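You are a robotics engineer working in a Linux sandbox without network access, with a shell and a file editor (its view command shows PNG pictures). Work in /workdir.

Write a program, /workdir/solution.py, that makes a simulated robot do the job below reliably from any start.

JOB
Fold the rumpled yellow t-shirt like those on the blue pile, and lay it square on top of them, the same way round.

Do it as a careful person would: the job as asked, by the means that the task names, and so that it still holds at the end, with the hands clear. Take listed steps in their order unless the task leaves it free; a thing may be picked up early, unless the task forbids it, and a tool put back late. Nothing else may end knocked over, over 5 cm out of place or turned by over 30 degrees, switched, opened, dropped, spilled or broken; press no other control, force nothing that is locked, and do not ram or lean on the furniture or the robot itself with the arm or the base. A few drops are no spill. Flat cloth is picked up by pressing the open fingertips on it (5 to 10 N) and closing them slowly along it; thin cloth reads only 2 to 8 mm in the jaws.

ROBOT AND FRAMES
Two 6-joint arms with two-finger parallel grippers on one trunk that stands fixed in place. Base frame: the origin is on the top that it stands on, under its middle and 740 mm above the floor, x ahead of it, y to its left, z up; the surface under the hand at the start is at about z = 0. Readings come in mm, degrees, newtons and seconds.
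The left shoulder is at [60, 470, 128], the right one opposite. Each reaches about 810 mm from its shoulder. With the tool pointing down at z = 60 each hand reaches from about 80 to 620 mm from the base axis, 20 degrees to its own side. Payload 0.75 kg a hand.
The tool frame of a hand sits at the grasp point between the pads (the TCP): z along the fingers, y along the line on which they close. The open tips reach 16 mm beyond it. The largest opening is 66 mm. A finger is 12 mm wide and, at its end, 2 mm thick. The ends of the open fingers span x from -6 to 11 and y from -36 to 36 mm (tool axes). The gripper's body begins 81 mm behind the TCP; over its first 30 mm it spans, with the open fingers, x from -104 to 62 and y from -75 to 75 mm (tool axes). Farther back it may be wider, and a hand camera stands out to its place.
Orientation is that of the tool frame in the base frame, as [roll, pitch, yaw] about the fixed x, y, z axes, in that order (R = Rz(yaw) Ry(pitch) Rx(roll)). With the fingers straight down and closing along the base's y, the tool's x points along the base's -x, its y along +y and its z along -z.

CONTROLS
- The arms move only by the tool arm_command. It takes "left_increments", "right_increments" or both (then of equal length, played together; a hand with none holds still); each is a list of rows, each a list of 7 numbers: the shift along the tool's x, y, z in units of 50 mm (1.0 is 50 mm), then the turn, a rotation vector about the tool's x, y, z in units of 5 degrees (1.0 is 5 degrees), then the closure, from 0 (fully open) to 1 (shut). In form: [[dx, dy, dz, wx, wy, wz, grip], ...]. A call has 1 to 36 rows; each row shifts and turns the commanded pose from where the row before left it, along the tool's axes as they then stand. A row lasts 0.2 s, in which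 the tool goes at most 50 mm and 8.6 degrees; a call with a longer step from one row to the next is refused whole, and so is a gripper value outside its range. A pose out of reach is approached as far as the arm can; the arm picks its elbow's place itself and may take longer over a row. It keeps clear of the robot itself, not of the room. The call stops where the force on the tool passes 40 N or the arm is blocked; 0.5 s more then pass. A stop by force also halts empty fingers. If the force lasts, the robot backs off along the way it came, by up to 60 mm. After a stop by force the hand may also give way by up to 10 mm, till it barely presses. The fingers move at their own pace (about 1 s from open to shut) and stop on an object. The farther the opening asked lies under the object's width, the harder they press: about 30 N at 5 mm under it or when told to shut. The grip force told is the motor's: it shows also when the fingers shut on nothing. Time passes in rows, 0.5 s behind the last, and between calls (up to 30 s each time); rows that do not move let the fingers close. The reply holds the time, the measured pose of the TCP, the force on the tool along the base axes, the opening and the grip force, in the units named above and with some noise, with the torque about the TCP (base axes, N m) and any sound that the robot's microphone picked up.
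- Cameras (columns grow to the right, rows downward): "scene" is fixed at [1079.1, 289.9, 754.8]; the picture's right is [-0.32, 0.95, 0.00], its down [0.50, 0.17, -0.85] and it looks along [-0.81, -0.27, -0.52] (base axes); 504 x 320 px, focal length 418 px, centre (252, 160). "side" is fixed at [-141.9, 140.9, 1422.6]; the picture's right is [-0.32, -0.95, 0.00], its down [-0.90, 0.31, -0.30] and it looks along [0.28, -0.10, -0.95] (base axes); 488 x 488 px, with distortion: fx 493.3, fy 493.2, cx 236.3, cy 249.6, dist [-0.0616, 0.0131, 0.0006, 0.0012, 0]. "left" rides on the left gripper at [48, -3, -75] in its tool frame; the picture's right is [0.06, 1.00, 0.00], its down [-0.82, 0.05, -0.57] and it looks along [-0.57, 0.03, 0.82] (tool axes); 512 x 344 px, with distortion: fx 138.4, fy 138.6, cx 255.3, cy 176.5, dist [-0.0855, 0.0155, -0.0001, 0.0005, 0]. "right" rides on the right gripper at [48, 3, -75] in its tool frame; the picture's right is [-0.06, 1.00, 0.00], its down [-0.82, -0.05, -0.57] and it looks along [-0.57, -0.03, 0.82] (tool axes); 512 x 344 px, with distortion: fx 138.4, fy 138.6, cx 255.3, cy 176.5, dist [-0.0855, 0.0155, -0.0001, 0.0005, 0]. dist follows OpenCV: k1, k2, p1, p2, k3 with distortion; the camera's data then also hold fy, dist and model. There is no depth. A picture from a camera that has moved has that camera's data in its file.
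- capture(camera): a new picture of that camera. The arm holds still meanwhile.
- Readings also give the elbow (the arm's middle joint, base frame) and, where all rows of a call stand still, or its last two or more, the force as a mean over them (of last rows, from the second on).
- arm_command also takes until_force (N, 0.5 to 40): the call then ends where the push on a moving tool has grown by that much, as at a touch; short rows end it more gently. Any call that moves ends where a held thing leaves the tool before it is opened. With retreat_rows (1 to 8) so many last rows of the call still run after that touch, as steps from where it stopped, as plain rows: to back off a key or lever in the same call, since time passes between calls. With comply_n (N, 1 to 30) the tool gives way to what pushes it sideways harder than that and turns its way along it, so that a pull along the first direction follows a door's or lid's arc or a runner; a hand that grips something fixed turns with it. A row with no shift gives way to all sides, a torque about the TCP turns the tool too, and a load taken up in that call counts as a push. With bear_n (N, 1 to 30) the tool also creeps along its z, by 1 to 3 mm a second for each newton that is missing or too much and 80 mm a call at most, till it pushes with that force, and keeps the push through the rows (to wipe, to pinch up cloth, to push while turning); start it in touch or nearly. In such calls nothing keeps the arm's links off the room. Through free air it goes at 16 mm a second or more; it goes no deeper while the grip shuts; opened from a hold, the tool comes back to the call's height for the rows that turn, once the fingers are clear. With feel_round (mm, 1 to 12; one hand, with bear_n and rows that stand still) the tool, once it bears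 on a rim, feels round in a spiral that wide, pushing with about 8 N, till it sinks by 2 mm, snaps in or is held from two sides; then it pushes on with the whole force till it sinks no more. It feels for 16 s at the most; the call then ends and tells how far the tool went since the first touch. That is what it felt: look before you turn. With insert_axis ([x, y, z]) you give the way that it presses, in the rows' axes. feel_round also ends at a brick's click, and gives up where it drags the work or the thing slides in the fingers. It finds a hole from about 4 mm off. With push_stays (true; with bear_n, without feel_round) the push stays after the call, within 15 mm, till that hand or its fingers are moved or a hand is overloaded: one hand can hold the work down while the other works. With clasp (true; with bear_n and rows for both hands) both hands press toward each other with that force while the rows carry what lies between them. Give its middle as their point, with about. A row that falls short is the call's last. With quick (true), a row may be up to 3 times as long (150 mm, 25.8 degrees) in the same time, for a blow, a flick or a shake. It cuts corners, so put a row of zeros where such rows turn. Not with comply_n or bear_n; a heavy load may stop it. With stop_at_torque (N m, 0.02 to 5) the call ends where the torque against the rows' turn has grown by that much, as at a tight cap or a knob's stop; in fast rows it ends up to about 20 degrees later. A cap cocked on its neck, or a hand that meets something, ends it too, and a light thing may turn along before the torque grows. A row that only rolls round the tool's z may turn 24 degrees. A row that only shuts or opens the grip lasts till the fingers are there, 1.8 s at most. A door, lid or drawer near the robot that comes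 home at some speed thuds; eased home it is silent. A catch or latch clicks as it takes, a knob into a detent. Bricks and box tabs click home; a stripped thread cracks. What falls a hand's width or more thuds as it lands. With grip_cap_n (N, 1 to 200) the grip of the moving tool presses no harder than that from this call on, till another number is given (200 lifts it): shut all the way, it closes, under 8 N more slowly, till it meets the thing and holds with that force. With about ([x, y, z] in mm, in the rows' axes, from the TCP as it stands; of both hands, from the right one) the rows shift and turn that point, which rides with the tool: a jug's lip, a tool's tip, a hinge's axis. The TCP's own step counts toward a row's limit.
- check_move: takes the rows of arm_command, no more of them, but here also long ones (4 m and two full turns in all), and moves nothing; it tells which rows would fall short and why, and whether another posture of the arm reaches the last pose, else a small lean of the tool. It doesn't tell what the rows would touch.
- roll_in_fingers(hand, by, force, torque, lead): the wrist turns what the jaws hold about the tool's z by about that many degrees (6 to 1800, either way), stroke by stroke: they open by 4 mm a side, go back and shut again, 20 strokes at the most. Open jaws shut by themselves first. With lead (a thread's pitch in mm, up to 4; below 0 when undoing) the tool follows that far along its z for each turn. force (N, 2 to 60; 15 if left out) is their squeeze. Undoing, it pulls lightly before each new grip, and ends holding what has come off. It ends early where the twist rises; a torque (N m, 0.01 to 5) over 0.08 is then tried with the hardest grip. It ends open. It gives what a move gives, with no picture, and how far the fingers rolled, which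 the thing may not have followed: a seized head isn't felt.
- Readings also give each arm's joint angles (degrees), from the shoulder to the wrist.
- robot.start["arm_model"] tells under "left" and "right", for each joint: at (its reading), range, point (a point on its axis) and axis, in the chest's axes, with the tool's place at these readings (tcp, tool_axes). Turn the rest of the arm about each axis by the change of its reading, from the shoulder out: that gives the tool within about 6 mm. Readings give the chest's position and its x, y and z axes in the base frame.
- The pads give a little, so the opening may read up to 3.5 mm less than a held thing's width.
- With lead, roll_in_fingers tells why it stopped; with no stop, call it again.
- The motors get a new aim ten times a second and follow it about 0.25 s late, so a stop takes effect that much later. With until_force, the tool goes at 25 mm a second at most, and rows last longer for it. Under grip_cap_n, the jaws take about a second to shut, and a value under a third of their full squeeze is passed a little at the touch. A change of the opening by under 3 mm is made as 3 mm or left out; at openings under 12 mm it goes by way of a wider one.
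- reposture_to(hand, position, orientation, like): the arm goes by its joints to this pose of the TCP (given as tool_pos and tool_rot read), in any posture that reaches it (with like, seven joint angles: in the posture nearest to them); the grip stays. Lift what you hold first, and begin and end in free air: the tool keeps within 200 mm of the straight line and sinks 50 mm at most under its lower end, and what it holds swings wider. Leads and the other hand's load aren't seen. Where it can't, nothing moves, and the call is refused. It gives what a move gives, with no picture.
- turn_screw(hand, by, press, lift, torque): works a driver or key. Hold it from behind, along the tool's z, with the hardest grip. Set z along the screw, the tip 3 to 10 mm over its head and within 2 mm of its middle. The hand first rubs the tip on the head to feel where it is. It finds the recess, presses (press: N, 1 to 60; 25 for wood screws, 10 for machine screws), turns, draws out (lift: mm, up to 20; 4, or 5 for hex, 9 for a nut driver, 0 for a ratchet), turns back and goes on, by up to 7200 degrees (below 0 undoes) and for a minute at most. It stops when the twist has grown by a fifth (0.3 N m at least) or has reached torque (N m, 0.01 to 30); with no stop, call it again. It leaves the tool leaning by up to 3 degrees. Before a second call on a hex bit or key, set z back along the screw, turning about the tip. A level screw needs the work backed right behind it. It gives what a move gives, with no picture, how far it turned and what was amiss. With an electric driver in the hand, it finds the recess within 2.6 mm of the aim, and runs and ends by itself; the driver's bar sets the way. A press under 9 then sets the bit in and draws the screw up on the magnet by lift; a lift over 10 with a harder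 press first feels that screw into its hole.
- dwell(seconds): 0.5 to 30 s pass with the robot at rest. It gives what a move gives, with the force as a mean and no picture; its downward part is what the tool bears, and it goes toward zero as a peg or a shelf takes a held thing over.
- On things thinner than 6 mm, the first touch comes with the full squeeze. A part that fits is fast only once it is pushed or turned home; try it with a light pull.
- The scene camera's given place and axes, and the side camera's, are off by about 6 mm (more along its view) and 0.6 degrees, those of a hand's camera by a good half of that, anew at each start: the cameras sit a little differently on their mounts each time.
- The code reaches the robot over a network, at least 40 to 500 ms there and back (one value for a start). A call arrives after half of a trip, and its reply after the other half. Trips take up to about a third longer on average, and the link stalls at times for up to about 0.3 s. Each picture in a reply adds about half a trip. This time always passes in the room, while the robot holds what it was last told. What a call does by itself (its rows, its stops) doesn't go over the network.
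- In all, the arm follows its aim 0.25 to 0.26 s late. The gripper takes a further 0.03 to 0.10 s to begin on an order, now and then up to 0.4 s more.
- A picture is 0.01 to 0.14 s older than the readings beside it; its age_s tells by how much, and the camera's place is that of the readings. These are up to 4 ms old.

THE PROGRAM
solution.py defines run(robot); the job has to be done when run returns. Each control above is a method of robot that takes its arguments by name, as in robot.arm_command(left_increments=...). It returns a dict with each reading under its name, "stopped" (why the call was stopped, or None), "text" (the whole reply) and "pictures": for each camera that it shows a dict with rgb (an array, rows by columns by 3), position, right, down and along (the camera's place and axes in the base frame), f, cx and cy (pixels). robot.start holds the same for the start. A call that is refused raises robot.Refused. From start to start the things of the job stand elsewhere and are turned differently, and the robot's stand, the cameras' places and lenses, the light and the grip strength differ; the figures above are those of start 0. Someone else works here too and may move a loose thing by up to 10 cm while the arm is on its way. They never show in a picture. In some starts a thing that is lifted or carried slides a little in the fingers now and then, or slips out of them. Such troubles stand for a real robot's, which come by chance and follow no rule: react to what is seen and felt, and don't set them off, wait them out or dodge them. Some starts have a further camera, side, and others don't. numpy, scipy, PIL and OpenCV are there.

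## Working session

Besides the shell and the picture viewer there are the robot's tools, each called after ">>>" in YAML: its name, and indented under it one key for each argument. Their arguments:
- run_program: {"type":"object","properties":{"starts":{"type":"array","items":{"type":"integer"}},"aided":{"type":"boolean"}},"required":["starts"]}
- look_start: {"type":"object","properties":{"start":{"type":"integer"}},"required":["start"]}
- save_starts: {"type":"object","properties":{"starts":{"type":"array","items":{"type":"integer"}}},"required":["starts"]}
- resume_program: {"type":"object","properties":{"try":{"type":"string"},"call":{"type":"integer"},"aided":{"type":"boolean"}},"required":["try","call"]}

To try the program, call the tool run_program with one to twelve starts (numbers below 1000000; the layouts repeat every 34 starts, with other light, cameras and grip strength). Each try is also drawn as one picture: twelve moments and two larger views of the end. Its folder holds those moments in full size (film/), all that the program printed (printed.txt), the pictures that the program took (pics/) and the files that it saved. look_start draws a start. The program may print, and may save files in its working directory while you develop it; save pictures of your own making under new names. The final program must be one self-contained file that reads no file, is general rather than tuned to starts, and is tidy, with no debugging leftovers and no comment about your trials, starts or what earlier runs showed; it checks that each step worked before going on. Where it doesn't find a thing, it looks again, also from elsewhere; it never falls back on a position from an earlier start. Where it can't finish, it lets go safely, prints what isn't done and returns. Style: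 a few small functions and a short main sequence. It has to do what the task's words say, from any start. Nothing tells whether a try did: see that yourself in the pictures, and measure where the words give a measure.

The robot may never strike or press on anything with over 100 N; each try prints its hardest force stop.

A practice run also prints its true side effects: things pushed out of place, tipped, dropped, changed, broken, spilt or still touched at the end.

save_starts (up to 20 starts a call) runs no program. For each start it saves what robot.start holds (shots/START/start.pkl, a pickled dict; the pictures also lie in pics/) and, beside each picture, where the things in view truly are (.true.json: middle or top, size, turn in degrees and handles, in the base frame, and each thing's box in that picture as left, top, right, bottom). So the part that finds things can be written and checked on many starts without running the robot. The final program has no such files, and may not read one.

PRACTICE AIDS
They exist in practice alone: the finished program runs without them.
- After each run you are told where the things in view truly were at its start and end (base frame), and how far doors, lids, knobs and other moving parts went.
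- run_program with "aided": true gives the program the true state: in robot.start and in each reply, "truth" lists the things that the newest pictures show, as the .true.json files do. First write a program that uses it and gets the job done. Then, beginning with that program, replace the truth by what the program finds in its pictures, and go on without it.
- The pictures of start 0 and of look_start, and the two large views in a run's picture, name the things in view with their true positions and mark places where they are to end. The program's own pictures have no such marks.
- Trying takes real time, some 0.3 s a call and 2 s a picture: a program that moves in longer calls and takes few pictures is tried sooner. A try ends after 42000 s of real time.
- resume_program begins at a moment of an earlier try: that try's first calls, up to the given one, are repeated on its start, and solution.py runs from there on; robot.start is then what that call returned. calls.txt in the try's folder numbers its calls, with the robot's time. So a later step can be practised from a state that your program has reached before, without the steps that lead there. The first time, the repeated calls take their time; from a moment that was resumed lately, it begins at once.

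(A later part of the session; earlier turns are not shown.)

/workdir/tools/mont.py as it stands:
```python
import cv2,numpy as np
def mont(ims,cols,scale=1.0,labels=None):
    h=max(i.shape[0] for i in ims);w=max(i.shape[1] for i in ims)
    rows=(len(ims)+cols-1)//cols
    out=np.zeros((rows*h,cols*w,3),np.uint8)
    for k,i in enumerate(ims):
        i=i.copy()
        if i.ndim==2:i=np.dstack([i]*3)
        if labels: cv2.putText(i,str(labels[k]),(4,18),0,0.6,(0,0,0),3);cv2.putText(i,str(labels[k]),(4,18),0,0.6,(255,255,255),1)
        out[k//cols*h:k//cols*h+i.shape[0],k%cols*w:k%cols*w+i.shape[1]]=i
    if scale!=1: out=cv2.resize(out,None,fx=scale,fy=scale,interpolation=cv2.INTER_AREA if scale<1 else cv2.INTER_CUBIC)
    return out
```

```bash
cd /workdir; ls runs/030_start119 | head -80; ls shots | head -5; ls shots/0 shots/0/pics; cut -c1-220 runs/030_start119/log.txt | head -230
```

```text
calls.txt
d001_state.jpg
d002_sight.jpg
d003_sight.jpg
d004_state.jpg
d005_sight.jpg
d006_sight.jpg
d007_state.jpg
d008_sight.jpg
d009_sight.jpg
d010_state.jpg
d011_sight.jpg
d012_sight.jpg
d013_state.jpg
d014_sight.jpg
d015_sight.jpg
d016_sight.jpg
d017_sight.jpg
d018_sight.jpg
d019_sight.jpg
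d020_state.jpg
d021_sight.jpg
d022_sight.jpg
d023_end.jpg
film.png
log.txt
printed.txt
solution.py
0
1
10
1001
1002
shots/0:
pics
start.pkl

shots/0/pics:
000_left.json
000_left.png
000_left.true.json
000_right.json
000_right.png
000_right.true.json
000_scene.json
000_scene.png
000_scene.true.json
000_side.json
000_side.png
000_side.true.json
[  633] t=99.9 | l [292, 381, 393] e[-6, 1, -2] w65.9 F[-2, 2, -5] | r [296, -381, 394] e[-2, -1, -2] w66.1 F[-2, -2, -4]  
[  636] t=103.7 | l [247, 182, 392] e[0, 1, -3] w65.9 F[-2, 3, -5] | r [247, -180, 389] e[0, 1, -7] w66.1 F[-2, -4, -6]  
[  640] t=107.5 | l [492, 340, 287] e[-5, 1, 1] w65.9 F[-8, 2, -6] | r [257, -481, 274] e[-3, -1, 8] w66.1 F[1, 0, 3]  
[  641] t=109.7 | l [488, 330, 157] e[5, 3, -4] w65.9 F[8, -2, 1] | r [259, -481, 269] e[-1, -1, 3] w66.1 F[1, -1, 2]  
[  642] pile [440. 341.] [440. 341.] 135 [441.0, 344.0, 31.0] 46.0
[  643] t=112.6 | l [265, 476, 273] e[5, -4, 7] w65.9 F[2, 0, 3] | r [259, -481, 267] e[-1, -1, 1] w66.1 F[0, 0, 2]  
[  645] merged 1 [-2.5 12.5]
[  646] t=116.3 | l [259, 479, 269] e[-1, -1, 3] w65.9 F[3, -1, 3] | r [373, -249, 335] e[1, -2, -9] w66.1 F[-3, -1, -4]  
[  647] merged 2 [25.  12.5]
[  647] plan [250. 175.] -90.0 176
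[  647] state 0.962 down excess 24962 off wanted/other 26 22 [308. 214.] -98.0
[  647] truth [[141.0, 227.0, 12.0], [453.0, 186.0, 2.0], [503.0, -155.0, -3.0], [33.0, -86.0, 14.0]] [250.0, -200.0, 3.0] 0.95 16.0
[  647] saved 1 state
[  647] plan [250. 175.] -90.0 176
[  649] t=120.1 | l [460, 156, 116] e[-5, 4, -5] w65.9 F[-7, 5, -1] | r [503, -100, 117] e[1, -1, -3] w66.1 F[-9, -7, -2]  
[  650] truth [[141.0, 227.0, 12.0], [453.0, 186.0, 2.0], [503.0, -155.0, -3.0], [33.0, -86.0, 14.0]] [250.0, -200.0, 3.0] 0.95 16.0
[  650] saved 2 sight
[  651] truth [[141.0, 227.0, 12.0], [453.0, 186.0, 2.0], [503.0, -155.0, -3.0], [33.0, -86.0, 14.0]] [250.0, -200.0, 3.0] 0.95 16.0
[  651] saved 3 sight
[  651] sight {'left': array([-5. , -2.5]), 'right': array([-10., -10.])}
[  654] t=123.4 | l [434, 176, 21] e[1, -2, 3] w50.2 F[1, 0, 1] | r [476, -142, 20] e[0, 2, 2] w50.2 F[0, 0, 4]  
[  725] t=129.7 | l [434, 174, 18] e[1, -5, 0] w4.0 F[-2, 0, 9] | r [475, -138, 19] e[-1, 6, 1] w3.4 F[1, 2, 8]  
[  725] closed {'left': 4.0, 'right': 3.4}
[  764] t=133.9 | l [313, 77, 526] e[1, -7, -12] w3.8 F[3, -5, 6] | r [231, -192, 539] e[4, 10, -3] w3.1 F[2, 0, -1]  
[  818] t=140.8 | l [108, 156, 47] e[0, 4, 6] w3.4 F[1, -3, 0] | r [16, -143, 43] e[0, -9, 2] w3.1 F[1, -1, 2]  
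[  833] t=142.7 | l [108, 156, 164] e[0, 4, -8] w39.4 F[-1, -1, -3] | r [15, -136, 162] e[-1, -2, -9] w40.1 F[1, 0, -3]  
[  837] t=145.6 | l [256, 478, 270] e[-4, -2, 4] w66.1 F[-4, 0, -3] | r [257, -478, 271] e[-3, 2, 5] w66.1 F[-2, 1, -3]  
[  838] plan [250. 175.] -90.0 176
[  838] state 0.921 up excess 2255 off wanted/other 62 75 [217. 183.] -91.0
[  838] truth [[285.0, 134.0, 2.0], [94.0, 159.0, 12.0], [29.0, -142.0, 18.0], [447.0, -166.0, 7.0]] [202.0, -236.0, 2.0] 0.9 40.0
[  838] saved 4 state
[  839] plan [250. 175.] -90.0 176
[  841] t=149.9 | l [350, 111, 120] e[0, 5, 0] w66.1 F[-5, 6, -1] | r [448, -107, 120] e[0, -4, -1] w66.1 F[-7, -6, -2]  
[  842] truth [[285.0, 134.0, 2.0], [94.0, 159.0, 12.0], [29.0, -142.0, 18.0], [447.0, -166.0, 7.0]] [202.0, -236.0, 2.0] 0.9 40.0
[  842] saved 5 sight
[  843] truth [[285.0, 134.0, 2.0], [94.0, 159.0, 12.0], [29.0, -142.0, 18.0], [447.0, -166.0, 7.0]] [202.0, -236.0, 2.0] 0.9 40.0
[  843] saved 6 sight
[  843] sight {'left': array([-7.5, -2.5]), 'right': array([ -7.5, -12.5])}
[  851] t=153.2 | l [317, 128, 24] e[3, -2, 6] w50.4 F[1, -1, 2] | r [427, -150, 21] e[-1, 4, 3] w49.7 F[-1, 2, 2]  
[  919] t=159.5 | l [313, 125, 20] e[0, -6, 2] w4.3 F[-1, 0, 8] | r [429, -149, 19] e[0, 5, 1] w3.8 F[-1, 1, 9]  
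[  919] closed {'left': 4.3, 'right': 3.8}
[  959] t=164.2 | l [315, 73, 523] e[4, -11, -15] w4.0 F[3, -3, 2] | r [230, -198, 540] e[3, 5, -2] w3.4 F[0, 0, -2]  
[ 1011] t=171.1 | l [108, 158, 48] e[0, 6, 7] w3.8 F[1, -5, 0] | r [18, -137, 40] e[3, -3, -1] w3.4 F[0, 0, 2]  
[ 1027] t=173.0 | l [106, 157, 167] e[-2, 5, -4] w39.8 F[0, 0, -3] | r [16, -137, 160] e[0, -3, -11] w40.3 F[0, 0, -3]  
[ 1043] t=176.5 | l [257, 476, 269] e[-3, -4, 3] w63.7 F[-3, 0, -3] | r [257, -476, 270] e[-3, 4, 4] w64.1 F[-2, 0, -3]  
[ 1049] merged 1 [-2.5 12.5]
[ 1065] t=181.4 | l [259, 478, 269] e[-1, -2, 3] w63.7 F[-3, -1, -2] | r [39, -92, 343] e[0, -4, -2] w64.1 F[1, -4, -4]  
[ 1067] merged 2 [10.  32.5]
[ 1068] plan [250. 175.] -90.0 176
[ 1068] state 0.848 down excess 14051 off wanted/other 122 62 [171. 224.] -86.0
[ 1068] truth [[125.0, 177.0, 16.0], [279.0, 174.0, 2.0], [424.0, -83.0, 1.0], [6.0, -142.0, 19.0]] [196.0, -197.0, 2.0] 0.83 37.0
[ 1068] saved 7 state
[ 1068] plan [250. 175.] -90.0 176
[ 1085] t=185.6 | l [318, 188, 121] e[1, 5, 0] w63.7 F[-4, 5, -1] | r [412, -26, 118] e[-3, 3, -3] w64.1 F[-7, -9, -1]  
[ 1088] truth [[125.0, 177.0, 16.0], [279.0, 174.0, 2.0], [424.0, -83.0, 1.0], [6.0, -142.0, 19.0]] [196.0, -197.0, 2.0] 0.83 37.0
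[ 1088] saved 8 sight
[ 1091] truth [[125.0, 177.0, 16.0], [279.0, 174.0, 2.0], [424.0, -83.0, 1.0], [6.0, -142.0, 19.0]] [196.0, -197.0, 2.0] 0.83 37.0
[ 1091] saved 9 sight
[ 1091] sight {'left': array([-7.5, -2.5]), 'right': array([ -7.5, -15. ])}
[ 1103] t=189.1 | l [279, 200, 23] e[4, 0, 5] w49.9 F[2, 0, 2] | r [404, -84, 25] e[-1, 0, 7] w49.7 F[0, 1, 1]  
[ 1164] t=195.4 | l [275, 195, 19] e[0, -5, 1] w4.0 F[0, -1, 8] | r [404, -81, 20] e[-1, 2, 2] w3.4 F[0, 1, 8]  
[ 1164] closed {'left': 4.0, 'right': 3.4}
[ 1198] t=199.7 | l [316, 75, 527] e[5, -9, -11] w3.8 F[5, -6, 8] | r [231, -198, 534] e[4, 5, -7] w3.2 F[0, -1, -4]  
[ 1253] t=206.7 | l [108, 158, 43] e[-1, 6, 2] w3.6 F[1, -4, 0] | r [18, -140, 47] e[3, -6, 6] w3.2 F[1, 1, 2]  
[ 1270] t=208.6 | l [106, 157, 167] e[-2, 5, -4] w39.6 F[-1, -1, -2] | r [16, -135, 160] e[1, -2, -11] w40.3 F[1, 1, -3]  
[ 1274] t=211.5 | l [255, 476, 272] e[-5, -4, 6] w63.5 F[-4, 0, -3] | r [252, -474, 270] e[-8, 6, 4] w66.1 F[-2, 1, -2]  
[ 1275] merged 1 [ 0.  12.5]
[ 1278] t=216.4 | l [259, 478, 271] e[-1, -2, 5] w63.5 F[-2, -2, 0] | r [43, -73, 344] e[3, 2, -1] w66.1 F[1, -5, -4]  
[ 1279] merged 2 [ 7.5 30. ]
[ 1279] plan [250. 175.] -90.0 176
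[ 1279] state 0.814 up excess 2725 off wanted/other 75 127 [181. 195.] -86.0
[ 1279] truth [[255.0, 146.0, 2.0], [121.0, 133.0, 6.0], [16.0, -144.0, 16.0], [434.0, -125.0, 4.0]] [193.0, -219.0, 2.0] 0.79 39.0
[ 1279] saved 10 state
[ 1279] plan [250. 175.] -90.0 176
[ 1282] t=220.6 | l [316, 145, 119] e[-2, 5, -2] w63.5 F[-4, 5, -1] | r [428, -75, 115] e[1, -5, -6] w66.1 F[-6, -7, -3]  
[ 1282] truth [[255.0, 146.0, 2.0], [121.0, 133.0, 6.0], [16.0, -144.0, 16.0], [434.0, -125.0, 4.0]] [193.0, -219.0, 2.0] 0.79 39.0
[ 1282] saved 11 sight
[ 1283] truth [[255.0, 146.0, 2.0], [121.0, 133.0, 6.0], [16.0, -144.0, 16.0], [434.0, -125.0, 4.0]] [193.0, -219.0, 2.0] 0.79 39.0
[ 1283] saved 12 sight
[ 1283] sight {'left': array([-5. , -2.5]), 'right': array([ -7.5, -15. ])}
[ 1286] t=224.0 | l [283, 157, 23] e[5, -1, 5] w49.9 F[1, -1, 2] | r [410, -123, 25] e[0, 0, 7] w49.9 F[1, 0, 2]  
[ 1359] t=230.3 | l [278, 150, 18] e[0, -7, 0] w4.3 F[1, -4, 9] | r [410, -120, 19] e[0, 3, 1] w4.0 F[-1, 1, 8]  
[ 1359] closed {'left': 4.3, 'right': 4.0}
[ 1397] t=234.6 | l [314, 74, 525] e[2, -9, -13] w4.1 F[4, -5, 6] | r [230, -196, 536] e[3, 7, -5] w3.8 F[1, 0, -4]  
[ 1451] t=241.6 | l [109, 157, 46] e[1, 5, 5] w4.1 F[0, -4, 1] | r [20, -142, 46] e[4, -8, 5] w3.8 F[1, -2, 1]  
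[ 1461] t=243.5 | l [106, 154, 166] e[-2, 3, -5] w40.1 F[0, 1, -3] | r [13, -134, 161] e[-3, 0, -10] w39.8 F[1, 0, -3]  
[ 1463] t=246.4 | l [256, 480, 272] e[-4, 0, 6] w66.1 F[-3, -1, -3] | r [255, -475, 271] e[-5, 5, 5] w65.9 F[-4, 0, -3]  
[ 1464] merged 1 [ 0. 10.]
[ 1467] t=251.4 | l [260, 480, 272] e[0, 0, 6] w66.1 F[0, 0, 0] | r [43, -75, 341] e[3, 0, -5] w65.9 F[1, -5, -4]  
[ 1467] merged 2 [10. 35.]
[ 1468] plan [250. 175.] -90.0 176
[ 1468] state 0.757 down excess 2872 off wanted/other 117 155 [184. 205.] -85.0
[ 1468] truth [[104.0, 172.0, 10.0], [298.0, 127.0, 2.0], [411.0, -98.0, 1.0], [21.0, -149.0, 15.0]] [198.0, -191.0, 2.0] 0.73 48.0
[ 1468] saved 13 state
[ 1468] plan [250. 175.] -90.0 176
[ 1472] t=257.5 | l [93, 172, 125] e[10, 19, 4] w66.1 F[-1, 4, -1] | r [14, -99, 148] e[6, 0, 27] w65.9 F[2, 1, 4]  ["right hand out of reach, approached as far as the arm can: row 19 (row 19: the arm would meet the robo
[ 1473] truth [[104.0, 172.0, 10.0], [298.0, 127.0, 2.0], [411.0, -98.0, 1.0], [21.0, -149.0, 15.0]] [198.0, -191.0, 2.0] 0.73 48.0
[ 1473] saved 14 sight
[ 1473] truth [[104.0, 172.0, 10.0], [298.0, 127.0, 2.0], [411.0, -98.0, 1.0], [21.0, -149.0, 15.0]] [198.0, -191.0, 2.0] 0.73 48.0
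[ 1473] saved 15 sight
[ 1473] sight {'left': array([-2.5, -2.5]), 'right': array([ -2.5, -22.5])}
[ 1475] t=260.4 | l [95, 161, 111] e[-19, -13, 93] w61.9 F[0, 0, 2] | r [15, -100, 145] e[0, 61, 127] w61.7 F[2, -2, 3]  ["right hand out of reach, approached as far as the arm can: row 1 (row 1: the arm would meet the r
[ 1477] t=262.7 | l [95, 161, 107] e[0, 0, -4] w0.0 F[0, 0, 2] | r [15, -99, 143] e[0, 1, -3] w0.0 F[3, 1, 4]  
[ 1477] closed {'left': 0.0, 'right': 0.0}
[ 1478] t=264.7 | l [96, 160, 234] e[1, 0, -6] w40.0 F[-1, 0, -3] | r [11, -103, 269] e[-4, -2, -7] w40.0 F[0, -3, -3]  
[ 1479] t=266.4 | l [93, 146, 132] e[4, 1, 11] w66.1 F[0, -1, 2] | r [15, -95, 152] e[-2, 2, 31] w66.1 F[2, 0, 5]  ["right hand out of reach, approached as far as the arm can: row 4 (row 4: the arm would meet the robot's
[ 1480] truth [[104.0, 172.0, 10.0], [298.0, 127.0, 2.0], [411.0, -98.0, 1.0], [21.0, -149.0, 15.0]] [198.0, -191.0, 2.0] 0.73 48.0
[ 1480] saved 16 sight
[ 1481] truth [[104.0, 172.0, 10.0], [298.0, 127.0, 2.0], [411.0, -98.0, 1.0], [21.0, -149.0, 15.0]] [198.0, -191.0, 2.0] 0.73 48.0
[ 1481] saved 17 sight
[ 1481] sight {'left': array([-2.5, -2.5]), 'right': array([ -2.5, -22.5])}
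[ 1482] t=269.3 | l [95, 151, 112] e[-25, -14, 94] w61.9 F[-1, -1, 2] | r [15, -95, 151] e[-9, 63, 133] w61.9 F[1, -2, 4]  ["right hand out of reach, approached as far as the arm can: row 1 (row 1: the arm would meet the
[ 1484] t=271.6 | l [94, 152, 103] e[0, 0, -9] w0.0 F[-1, -1, 1] | r [17, -95, 144] e[2, 0, -6] w0.0 F[2, 2, 5]  
[ 1484] closed {'left': 0.0, 'right': 0.0}
[ 1486] t=273.5 | l [97, 151, 236] e[3, -1, -6] w40.0 F[-1, 0, -2] | r [15, -96, 277] e[0, -1, -4] w40.0 F[1, -4, -3]  
[ 1487] t=275.2 | l [93, 139, 129] e[-1, 3, 8] w65.5 F[0, 0, 2] | r [29, -97, 124] e[1, -2, 3] w65.5 F[-1, 1, 2]  
[ 1488] truth [[104.0, 172.0, 10.0], [298.0, 127.0, 2.0], [411.0, -98.0, 1.0], [21.0, -149.0, 15.0]] [198.0, -191.0, 2.0] 0.73 48.0
[ 1488] saved 18 sight
[ 1488] truth [[104.0, 172.0, 10.0], [298.0, 127.0, 2.0], [411.0, -98.0, 1.0], [21.0, -149.0, 15.0]] [198.0, -191.0, 2.0] 0.73 48.0
[ 1488] saved 19 sight
[ 1488] sight {'left': array([-2.5, -2.5]), 'right': array([ -2.5, -20. ])}
[ 1499] t=278.6 | l [123, 156, 21] e[-1, -1, 3] w49.9 F[-1, 0, 2] | r [33, -153, 21] e[-1, 0, 3] w50.2 F[1, 0, 5]  
[ 1592] t=285.1 | l [125, 154, 19] e[1, -3, 1] w4.9 F[0, -2, 8] | r [34, -151, 21] e[1, 2, 3] w4.9 F[1, 0, 9]  
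[ 1592] closed {'left': 4.9, 'right': 4.9}
[ 1629] t=289.4 | l [316, 71, 521] e[5, -12, -17] w4.3 F[1, -1, -3] | r [230, -194, 533] e[2, 9, -8] w4.7 F[-1, 0, -2]  
[ 1703] t=296.3 | l [109, 160, 49] e[1, 9, 8] w4.3 F[1, -2, 0] | r [13, -143, 45] e[-3, -9, 4] w4.3 F[0, 1, 3]  
[ 1719] t=298.2 | l [107, 156, 165] e[-1, 5, -6] w40.3 F[0, 0, -2] | r [14, -139, 164] e[-2, -5, -7] w40.3 F[-1, 0, -2]  
[ 1746] t=303.1 | l [258, 478, 270] e[-2, -2, 4] w65.9 F[-3, 0, -4] | r [259, -474, 273] e[-1, 6, 7] w65.7 F[-3, 1, -3]  
[ 1752] merged 1 [-5.  12.5]
[ 1770] t=308.2 | l [30, 88, 346] e[6, 1, 1] w65.9 F[1, 4, -4] | r [264, -477, 271] e[4, 3, 5] w65.7 F[0, 0, 0]  
[ 1773] merged 2 [2.5 5. ]
[ 1773] plan [250. 175.] -90.0 176
[ 1773] state 0.845 down excess 14996 off wanted/other 98 62 [182. 189.] -93.0
[ 1773] truth [[102.0, 165.0, 5.0], [290.0, 137.0, 2.0], [398.0, -152.0, 1.0], [-3.0, -136.0, 24.0]] [151.0, -229.0, 2.0] 0.82 43.0
[ 1773] saved 20 state
[ 1773] plan [250. 175.] -90.0 176
[ 1792] t=312.5 | l [338, 104, 121] e[-8, 4, 0] w65.9 F[-7, 11, 0] | r [398, -110, 112] e[7, -16, -9] w65.7 F[-3, -11, -3]  
[ 1794] truth [[102.0, 165.0, 5.0], [290.0, 137.0, 2.0], [398.0, -152.0, 1.0], [-3.0, -136.0, 24.0]] [151.0, -229.0, 2.0] 0.82 43.0
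[ 1794] saved 21 sight
[ 1797] truth [[102.0, 165.0, 5.0], [290.0, 137.0, 2.0], [398.0, -152.0, 1.0], [-3.0, -136.0, 24.0]] [151.0, -229.0, 2.0] 0.82 43.0
[ 1797] saved 22 sight
[ 1797] sight {'left': array([-5. , -2.5]), 'right': array([ -7.5, -12.5])}
[ 1807] t=315.9 | l [316, 123, 27] e[3, -3, 9] w49.5 F[1, -1, 2] | r [366, -135, 23] e[-10, 11, 5] w49.7 F[1, 1, 1]  
[ 1869] t=322.2 | l [313, 119, 18] e[-1, -6, 0] w3.4 F[-1, 0, 8] | r [370, -136, 20] e[-6, 10, 2] w3.2 F[-2, 1, 9]  
[ 1869] closed {'left': 3.4, 'right': 3.2}
[ 1906] t=326.5 | l [320, 77, 526] e[8, -6, -12] w3.4 F[4, -5, 7] | r [232, -196, 534] e[5, 6, -8] w3.2 F[3, 1, 2]  
[ 1955] t=333.4 | l [102, 155, 48] e[-6, 3, 6] w3.2 F[1, -3, 0] | r [10, -140, 48] e[-5, -7, 7] w3.2 F[1, 0, 2]  
[ 1968] t=335.3 | l [105, 155, 164] e[-4, 3, -7] w40.3 F[-1, -1, -4] | r [13, -138, 160] e[-2, -4, -10] w40.1 F[0, 0, -3]  
[ 1968] TROUBLE the shirt could not be laid flat in time
[ 1990] t=338.5 | l [260, 476, 269] e[0, -4, 3] w66.1 F[-3, 0, -3] | r [262, -471, 269] e[2, 9, 3] w66.1 F[-2, 1, -3]  
[ 1994] saved 23 end
```

```bash
cd /workdir; cat dev/exp3.py; ls runs | tr '\n' ' '; ls runs/008_start119; cat tools/dm.py
```

```text
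def look(arms, hands, tag):
    best = None
    for h in hands:
        r = arms.robot.capture(camera=h); note_truth(r)
        top, w = from_above(r["pictures"][h])
        w = w * ndimage.binary_erosion(top.max(2) > 60, iterations=3) + 1e-6 * (w > 0)
        if best is None: best, weight = top, w
        else:
            best = np.where((w > weight)[..., None], top, best); weight = np.maximum(w, weight)
    m = cloth_share(best) > 0.5
    m &= (np.hypot(GRID[..., 0] - 250, GRID[..., 1]) < 400)
    m = ndimage.binary_opening(m, iterations=2)
    m = ndimage.binary_fill_holes(largest(ndimage.binary_closing(m, iterations=3)))
    img = np.ascontiguousarray(best).copy(); mark_truth(img)
    return m, img

def side(arms, tag, z=3.):
    r = arms.robot.capture(camera="side"); note_truth(r)
    img = from_above(r["pictures"]["side"], z)[0].copy(); mark_truth(img); save(tag, img)
    return img

def inset(mask, p, depth=22):
    pts = GRID[mask]
    near = pts[np.linalg.norm(pts - p, axis=1) < 50]
    return p + unit(near.mean(0) - p) * depth

def pinch(arms, goals, gap=50, press=5):
    W = {}
    for h, (p, yaw) in goals.items():
        az = azimuth(h, p)
        yaw = az if yaw is None or radius(h, p) > 590 else az + wrap(yaw - az, 180)
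        W[h] = lambda z, g, p=p, yaw=yaw: at(p, z, yaw, gap=g)
    for k in range(2):
        arms.move({h: W[h](110 if k == 0 else 60, gap) for h in W}, {h: W[h](35, gap) for h in W}, {**{h: W[h](16, gap) for h in W}, "speed": 60})
        arms.move({**{h: W[h](16, gap) for h in W}, "rows": 2}, {**{h: W[h](16, 0) for h in W}, "rows": 2}, bear_n=press)
        log("pinched", {h: arms.gap(h) for h in goals})
        W = {h: W[h] for h in W if arms.gap(h) < 1}
        if not W: return True
    return False

def release(arms, hands, gap=40):
    arms.move({h: arms.shifted(h, gap=gap) for h in hands}, {h: arms.shifted(h, dz=40, gap=gap) for h in hands}, {h: arms.shifted(h, dz=130, gap=gap) for h in hands})

def corners():
    c = np.array(TRUTH["shirt"]["own_corners"]); return [(c[1], c[2]), (c[0], c[3])]

def assign(p, q):
    def cost(l, r): return max(radius("left", l), radius("right", r)) + 0.3 * (radius("left", l) + radius("right", r))
    return cost(p, q) < cost(q, p)

SA, SV, HA, HV = 112., 238., -212., 150.
HALF = 91.

def side_lay(arms, H, S, xl, y0, fold, gap):
    H, S = H[:2], S[:2]
    hh, sh = ("left", "right") if assign(H, S) else ("right", "left")
    P = {hh: H, sh: S}
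    line = heading(P["left"] - P["right"])
    if not pinch(arms, {h: (P[h], line) for h in HANDS}, gap): return None
    a = np.array([0., SIDE[sh]]); v = np.array([-1., 0]); c = np.array([xl + HALF, y0])
    F = {sh: c + a * SA + v * SV, hh: c + a * HA + v * HV}
    e = unit(F["left"] - F["right"]); m = np.array([-e[1], e[0]])
    turn = wrap(heading(e) - line)
    yaw = {h: arms.way[h][3] + turn for h in HANDS}
    mid = (F["left"] + F["right"]) / 2
    def P_(s, z, k=1.):
        while True:
            w = {h: at(mid + (F[h] - mid) * k - m * s, z, yaw[h]) for h in HANDS}
            if all(np.linalg.norm(w[h][:3] - SHOULDER[h]) < 745 for h in HANDS) or s < 0: return w
            s -= 10
    ok = arms.move({h: arms.shifted(h, dz=100) for h in HANDS}, P_(280, 540, 0.97), P_(480, 520), {"rows": 2})
    arms.picture("scene")
    steps = [P_(500, 450), P_(150, 165)]
    if not fold: steps += [P_(0, 28)]
    else:
        R = {sh: SV - HALF, hh: HV - HALF}
        for ang in (0, 35, 65, 90):
            k = 1 - 0.12 * np.sin(np.radians(2 * ang))
            steps.append({h: at(F[h] - v * R[h] * (1 + k * np.sin(np.radians(ang))), TIP + max(16, R[h] * k * np.cos(np.radians(ang))), yaw[h]) for h in HANDS})
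    arms.move(*steps, speed=200)
    arms.picture("scene")
    release(arms, HANDS)
    return a

def run(robot):
    try: main(robot)
    except Exception: log(_tb.format_exc()); print("crash")

def main(robot):
    arms = Arms(robot); note_truth(robot.start)
    pile = np.array(TRUTH["pile"]["centre"][:2]); pyaw = TRUTH["pile"]["yaw"]
    var = START // 34
    gap = (50, 34)[var % 2]
    home = {h: view_pose(h, [280., 0]) for h in HANDS}
    away = {h: at((230, SIDE[h] * 400), 300, -SIDE[h] * 40, gap=40) for h in HANDS}
    arms.move(home)
    m, img = look(arms, HANDS, "heap"); c = GRID[m].mean(0)
    a = "left" if c[1] > 0 else "right"; b = OTHER[a]
    yaw = azimuth(a, c)
    arms.move({a: at(c, 130, yaw, gap=66)}); m, img = look(arms, [a], "heap"); c = np.array(TRUTH["shirt"]["centre"][:2])
    arms.move({a: at(c, 130, yaw, gap=66)}, {a: at(c, 45, yaw, gap=66)}, {a: at(c, 45, yaw, gap=0)})
    for H, low in ((520, 170), (660, 330)):
        s = SIDE[a]
        top = np.array([240, -s * (30 if H < 600 else 0)]); end = top + [0, s * (H - low) * 0.95]
        yaw = -s * 60
        arms.move({a: arms.shifted(a, dz=150)}, {a: at(top, H, yaw), b: view_pose(b, [240, 0], 300)}, {"rows": 2}, {a: at(end, low, yaw), "speed": 180})
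        m, img = look(arms, [b], "tail")
        pts = GRID[m]; e = pts[(pts[:, 1] * -s).argmax()]; g = inset(m, e)
        arms.move({b: view_pose(b, g, 140)})
        m, img = look(arms, [b], "tail")
        pts = GRID[m]; e = pts[(pts[:, 1] * -s).argmax()]; g = inset(m, e); mark(img, g); save("tail", img)
        if not pinch(arms, {b: (g, None)}): return
        if H < 600:
            arms.move({a: arms.shifted(a, gap=66)}, {a: arms.shifted(a, dy=s * 40, dz=100, gap=66), b: arms.shifted(b, dz=60)})
            a, b = b, a
    y0 = -125 if pile[0] < 300 else (25 if pile[1] > 0 else 0)
    def both(x, z, half, y=y0 / 2):
        return {h: at((x, y + SIDE[h] * half), z, -SIDE[h] * 70) for h in HANDS}
    arms.move({b: arms.shifted(b, dz=100)}, both(400, 420, 220), both(480, 380, 250), both(170, 60, 250))
    release(arms, HANDS); arms.move(home)
    m, img = look(arms, HANDS, "diag"); save("diag", img); side(arms, "diagS")
    edge = outline(m)
    def hidden(p): return np.linalg.norm(edge - p[:2], axis=1).min()
    H, S = min(corners(), key=lambda k: hidden(k[0]) + hidden(k[1]) - 0.2 * np.linalg.norm(k[0] - k[1]))
    ax = side_lay(arms, H, S, 200 if y0 > -100 else 230, y0, False, gap)
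    if ax is None: return
    arms.move(home); m, img = look(arms, HANDS, "flat"); save("flat", img)
    arms.move(away); side(arms, "flatS")
    t = img.astype(float)
    up = ((t[..., 0] > 1.7 * t[..., 1]) & m).sum() > 60
    log("face up", up)
    H, S = sorted(corners(), key=lambda k: k[0][0] + k[1][0])[int(up)]
    xl = 140
    ax = side_lay(arms, H, S, xl, y0, True, gap)
    if ax is None: return
    arms.move(home); m, img = look(arms, HANDS, "f1"); save("f1", img); arms.move(away); side(arms, "f1S")
    H, S = sorted(corners(), key=lambda k: k[0][0] + k[1][0])[1]
    H, S = H[:2], S[:2]
    hh, sh = ("left", "right") if H[1] > S[1] else ("right", "left")
    P = {hh: H, sh: S}
    d = heading(S - H); d += -np.degrees(np.arctan2(SV - HV, SA - HA)) * (1 if sh == "right" else -1)
    a = direction(d); v = np.array([-a[1], a[0]]); v *= np.sign(v[0])
    log("axis", d)
    if not pinch(arms, {h: (P[h], d) for h in HANDS}, gap): return
    R = {sh: SV - HALF, hh: HV - HALF}
    steps = []
    for ang in (-65, -35, 0, 35, 65, 90):
        k = 1 - 0.12 * abs(np.sin(np.radians(2 * ang)))
        steps.append({h: at(P[h] - v * R[h] * (1 + k * np.sin(np.radians(ang))), TIP + max(18, R[h] * k * np.cos(np.radians(ang))), arms.way[h][3]) for h in HANDS})
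    arms.move(*steps, speed=170); arms.picture("scene"); release(arms, HANDS)
    arms.move(home); m, img = look(arms, HANDS, "f2"); save("f2", img); arms.move(away); side(arms, "f2S")
    hem = H - v * HV - a * 8
    hv = (var // 2) % 2
    p = hem + a * (8 if hv == 0 else 16)
    if not pinch(arms, {hh: (p, d + 90 if hv == 0 else d)}, 44 if hv == 0 else 66): return
    yaw = arms.way[hh][3]
    L = 205
    line = hem + a * 217; line = line - a * max(0, (min(100, 70 if y0 < -100 and hh == "left" else 100) - SIDE[hh] * line[1]))
    arms.move({hh: at((p + line) / 2, 150, yaw)}, {hh: at(line, L + TIP, yaw)}, {hh: at(line + a * L * 0.6, L * 0.65 + TIP, yaw)}, {hh: at(line + a * L * 0.95, 45, yaw)}, speed=170)
    arms.picture("scene"); release(arms, [hh])
    arms.move({h: view_pose(h, line + a * 100, 300) for h in HANDS}); m, img = look(arms, HANDS, "f3"); save("f3", img); arms.move(away); side(arms, "f3S")
    pts = GRID[m]; ua, uv = pts @ a, pts @ v
    p = a * (np.percentile(ua, 0.5) + 14) + v * (np.percentile(uv, 3) + np.percentile(uv, 97)) / 2
    h = "left" if pile[1] > 0 else "right"
    cdir = direction(pyaw + 90)
    turn = wrap(heading(cdir) - heading(-a))
    if not pinch(arms, {h: (p, d + 90)}, 56): return
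    yaw = arms.way[h][3]
    turn = min((turn - 360, turn, turn + 360), key=lambda t: abs(yaw + t - azimuth(h, pile)))
    log("turn", turn, yaw + turn - azimuth(h, pile))
    arms.move({h: at(p + a * 80, 150, yaw)}, {h: at(p + a * 100, 330, yaw)}, {h: at(pile + cdir * 110, 320, yaw + turn)}, {"rows": 2})
    arms.picture("scene")
    arms.move({h: at(pile + cdir * 115, 255, yaw + turn)}, {h: at(pile - cdir * 90, 75, yaw + turn)}, speed=130)
    arms.picture("scene"); release(arms, [h])
    arms.move({h: view_pose(h, pile, 300)})
    r = arms.robot.capture(camera=h); note_truth(r); img = from_above(r["pictures"][h], 50.)[0].copy(); mark_truth(img); save("end", img)
    arms.move({h: at((200, SIDE[h] * 200), 350, -SIDE[h] * 60, gap=40)}); side(arms, "endS", 50.)
    log(TRUTH["shirt"])
003_start6 004_start0 004_start12 004_start14 004_start3 004_start6 004_start8 006_start1 006_start10 006_start11 006_start14 006_start16 006_start2 006_start4 006_start5 006_start6 006_start7 006_start8 006_start9 007_start1 007_start11 007_start13 007_start17 007_start7 008_start1 008_start111 008_start118 008_start119 008_start12 008_start36 008_start4 008_start42 008_start55 008_start73 008_start81 008_start82 009_start119 010_start119 011_start119 012_start119 013_start119 014_start119 015_start119 016_start119 017_start119 018_start119 019_start119 020_start119 021_start119 022_start119 023_start119 024_start119 025_start119 026_start119 027_start119 028_start119 029_start170 029_start171 029_start172 029_start173 029_start174 029_start175 029_start177 029_start178 029_start181 029_start182 029_start191 029_start196 030_start119 calls.txt
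d01_tail.jpg
d02_tail.jpg
d03_diag.jpg
d04_diagS.jpg
d05_flat.jpg
d06_flatS.jpg
d07_f1.jpg
d08_f1S.jpg
film.png
log.txt
printed.txt
solution.py
import sys,glob,cv2,numpy as np
sys.path.insert(0,'/workdir/tools')
from mont import mont
# dm.py run starts pattern cols scale
run=sys.argv[1];starts=sys.argv[2].split(',');pat=sys.argv[3];cols=int(sys.argv[4]);sc=float(sys.argv[5])
if starts==['all']: starts=sorted([d.split('start')[1] for d in glob.glob(f'/workdir/runs/{run}_start*')],key=int)
S=[];L=[]
for s in starts:
    fs=sorted(sum([glob.glob(f'/workdir/runs/{run}_start{s}/d*{p}*.jpg') for p in pat.split(',')],[]))
    for f in fs:
        im=cv2.imread(f)
        if im.shape[:2]==(525,700): im=im[60:430,110:590]
        S.append(im);L.append(s+' '+f.split('/')[-1][1:-4])
cv2.imwrite('/workdir/view/a.png',mont(S,cols,sc,L))
```

View /workdir/runs/030_start119/film.png

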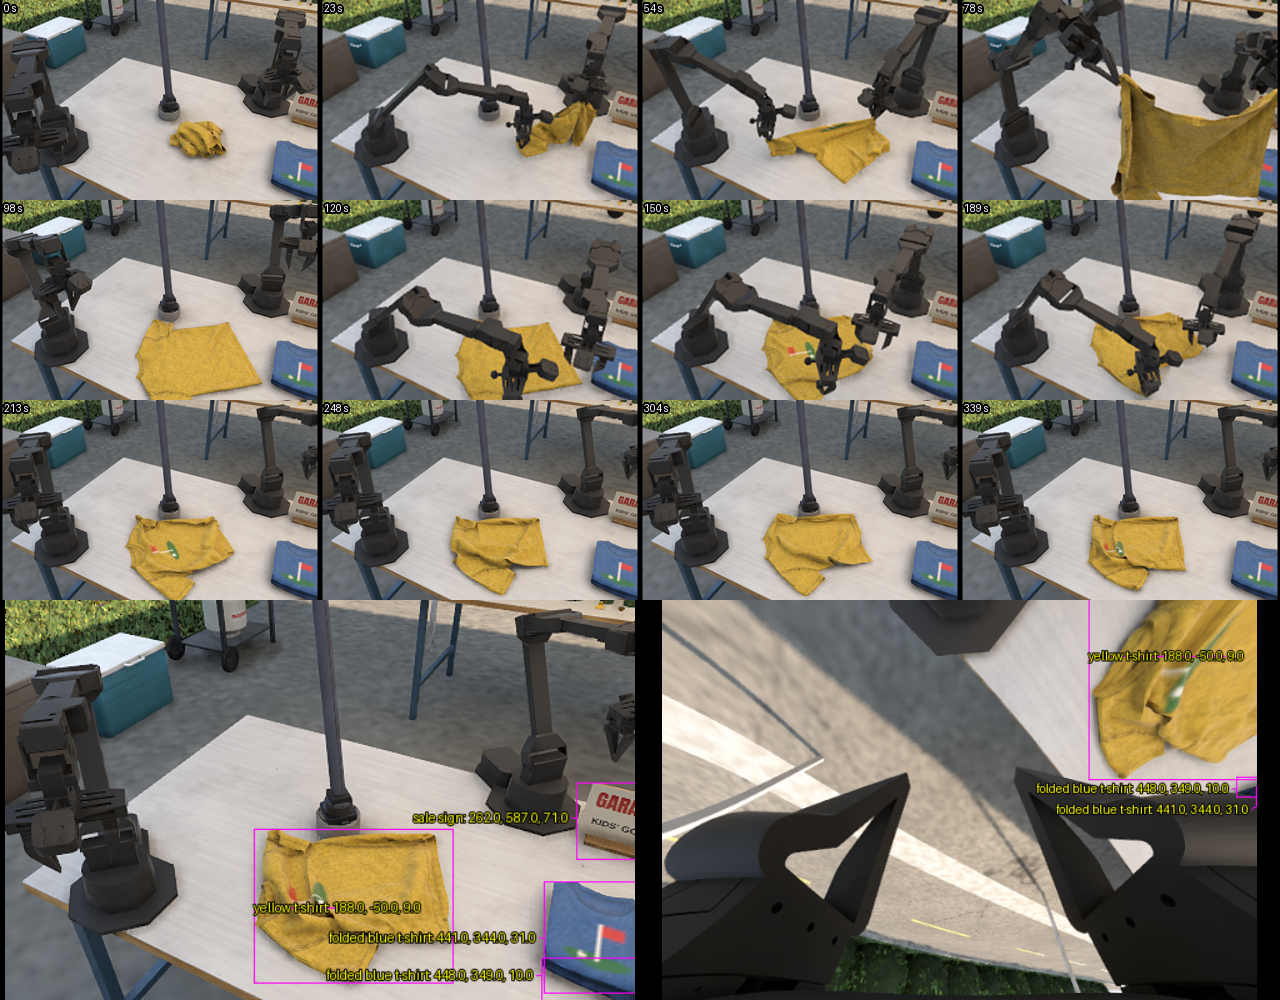

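```bash
cd /workdir; cut -c1-200 runs/008_start119/log.txt | sed -n 20,60p; diff <(sed -n '/^SA, SV/,/^def run/p' runs/008_start119/solution.py) <(sed -n '/^SA, SV/,/^def run/p' dev/exp3.py); python tools/dm.py 008 all diagS,flatS 6 0.6
```

```text
[  962] pinched {'left': 4.1}
[ 1114] t=54.0 | l [174, 228, 68] e[4, -34, 8] w4.0 F[2, -24, 3] | r [172, -217, 75] e[2, 21, 15] w3.1 F[3, 26, 1]  
[ 1146] t=56.1 | l [177, 245, 178] e[3, 16, -20] w40.0 F[1, 1, -2] | r [171, -240, 189] e[1, -3, -1] w40.1 F[0, -1, -2]  
[ 1149] t=58.0 | l [194, 201, 380] e[6, 3, -20] w66.1 F[0, 3, -5] | r [187, -199, 402] e[-1, -1, 2] w65.9 F[-1, -3, -4]  
[ 1150] truth [[409.0, 3.0, 2.0], [193.0, 216.0, 6.0], [145.0, 174.0, 1.0], [178.0, -114.0, 1.0]] [150.0, 3.0, 4.0] 0.42 76.0
[ 1151] truth [[409.0, 3.0, 2.0], [193.0, 216.0, 6.0], [145.0, 174.0, 1.0], [178.0, -114.0, 1.0]] [150.0, 3.0, 4.0] 0.42 76.0
[ 1164] t=64.4 | l [412, 35, 17] e[3, 32, 1] w31.0 F[-7, 8, 28] | r [182, -114, 22] e[4, 0, 6] w33.1 F[0, 1, 3]  
[ 1215] t=67.3 | l [419, 14, 16] e[10, 11, 0] w0.0 F[-5, 8, 2] | r [183, -111, 20] e[5, 3, 4] w3.4 F[-1, 1, 6]  
[ 1215] pinched {'left': 0.0, 'right': 3.4}
[ 1252] t=69.0 | l [410, 9, 17] e[1, 6, 1] w33.3 F[-8, 11, 7]  
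[ 1315] t=71.9 | l [412, 6, 16] e[3, 3, 0] w1.3 F[-3, 5, 6]  
[ 1315] pinched {'left': 1.3, 'right': 3.4}
[ 1404] t=77.6 | l [597, 107, 503] e[12, -9, -17] w0.9 F[-7, 6, -6] | r [495, -203, 522] e[-2, 4, 2] w3.2 F[-6, -3, -8]  
[ 1493] t=84.2 | l [146, 237, 33] e[4, 0, 5] w0.5 F[2, -4, -1] | r [59, -90, 28] e[6, -3, 0] w3.2 F[1, 0, 3]  
[ 1529] t=87.5 | l [143, 238, 156] e[2, 1, -2] w39.6 F[1, 0, -3] | r [59, -91, 145] e[6, -4, -13] w40.3 F[1, 0, -2]  
[ 1532] t=92.4 | l [193, 189, 398] e[6, -9, -2] w64.3 F[0, 2, -4] | r [187, -195, 394] e[-1, 2, -6] w64.3 F[-2, 0, -2]  
[ 1534] truth [[141.0, 227.0, 12.0], [453.0, 186.0, 2.0], [503.0, -155.0, -3.0], [33.0, -86.0, 14.0]] [250.0, -200.0, 3.0] 0.95 16.0
[ 1535] t=95.8 | l [236, 394, 309] e[6, -6, 9] w39.8 F[3, -1, 3] | r [235, -399, 303] e[5, 1, 3] w40.3 F[1, 1, 2]  
[ 1536] truth [[141.0, 227.0, 12.0], [453.0, 186.0, 2.0], [503.0, -155.0, -3.0], [33.0, -86.0, 14.0]] [250.0, -200.0, 3.0] 0.95 16.0
[ 1536] face up False
[ 1544] t=100.2 | l [144, 228, 25] e[3, 1, 9] w33.7 F[1, -1, 2] | r [39, -84, 21] e[6, 2, 5] w34.2 F[0, -3, 9]  
[ 1663] t=107.3 | l [144, 227, 18] e[3, 0, 2] w1.6 F[2, 0, 7] | r [41, -84, 20] e[8, 2, 4] w7.6 F[1, 1, 7]  
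[ 1663] pinched {'left': 1.6, 'right': 7.6}
[ 1744] t=113.2 | l [558, 104, 499] e[14, -7, -21] w1.6 F[-4, 4, -4] | r [455, -208, 527] e[-1, 5, 7] w2.2 F[0, 1, 4]  
[ 1843] t=120.6 | l [198, 240, 31] e[-1, 3, -1] w1.6 F[-1, 0, 1] | r [289, -88, 37] e[2, -1, 5] w2.2 F[0, 0, 1]  
[ 1888] t=123.3 | l [199, 238, 153] e[0, 1, -9] w39.8 F[-1, 0, -2] | r [290, -88, 152] e[3, -1, -10] w40.1 F[1, 0, -3]  
[ 1889] t=125.7 | l [195, 191, 385] e[7, -6, -15] w66.1 F[0, 2, -4] | r [189, -192, 396] e[1, 6, -4] w66.1 F[0, 0, -3]  
[ 1891] truth [[202.0, 235.0, 25.0], [424.0, 204.0, 2.0], [517.0, -134.0, 6.0], [311.0, -83.0, 18.0]] [269.0, -197.0, 2.0] 0.8 34.0
[ 1893] t=129.1 | l [235, 397, 301] e[5, -3, 1] w40.5 F[2, -1, 2] | r [232, -396, 306] e[2, 4, 6] w40.3 F[2, 2, 2]  
[ 1894] truth [[202.0, 235.0, 25.0], [424.0, 204.0, 2.0], [517.0, -134.0, 6.0], [311.0, -83.0, 18.0]] [269.0, -197.0, 2.0] 0.8 34.0
[ 1894] axis -89.81111777869481
[ 1906] t=133.4 | l [425, 203, 18] e[1, -1, 2] w34.9 F[-2, -1, 15] | r [523, -133, 26] e[6, 1, 10] w34.4 F[1, 1, 2]  
[ 1974] t=136.8 | l [422, 205, 18] e[-2, 1, 2] w1.8 F[-4, 2, 6] | r [525, -134, 3] e[8, 0, -13] w0.0 F[2, 0, 4]  
[ 1974] pinched {'left': 1.8, 'right': 0.0}
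[ 2013] t=138.6 | r [533, -142, 6] e[16, -8, -10] w33.7 F[3, -2, 6]  
[ 2064] t=140.7 | r [527, -136, -2] e[10, -2, -18] w0.0 F[3, 0, 3]  
[ 2064] pinched {'left': 1.8, 'right': 0.0}
```

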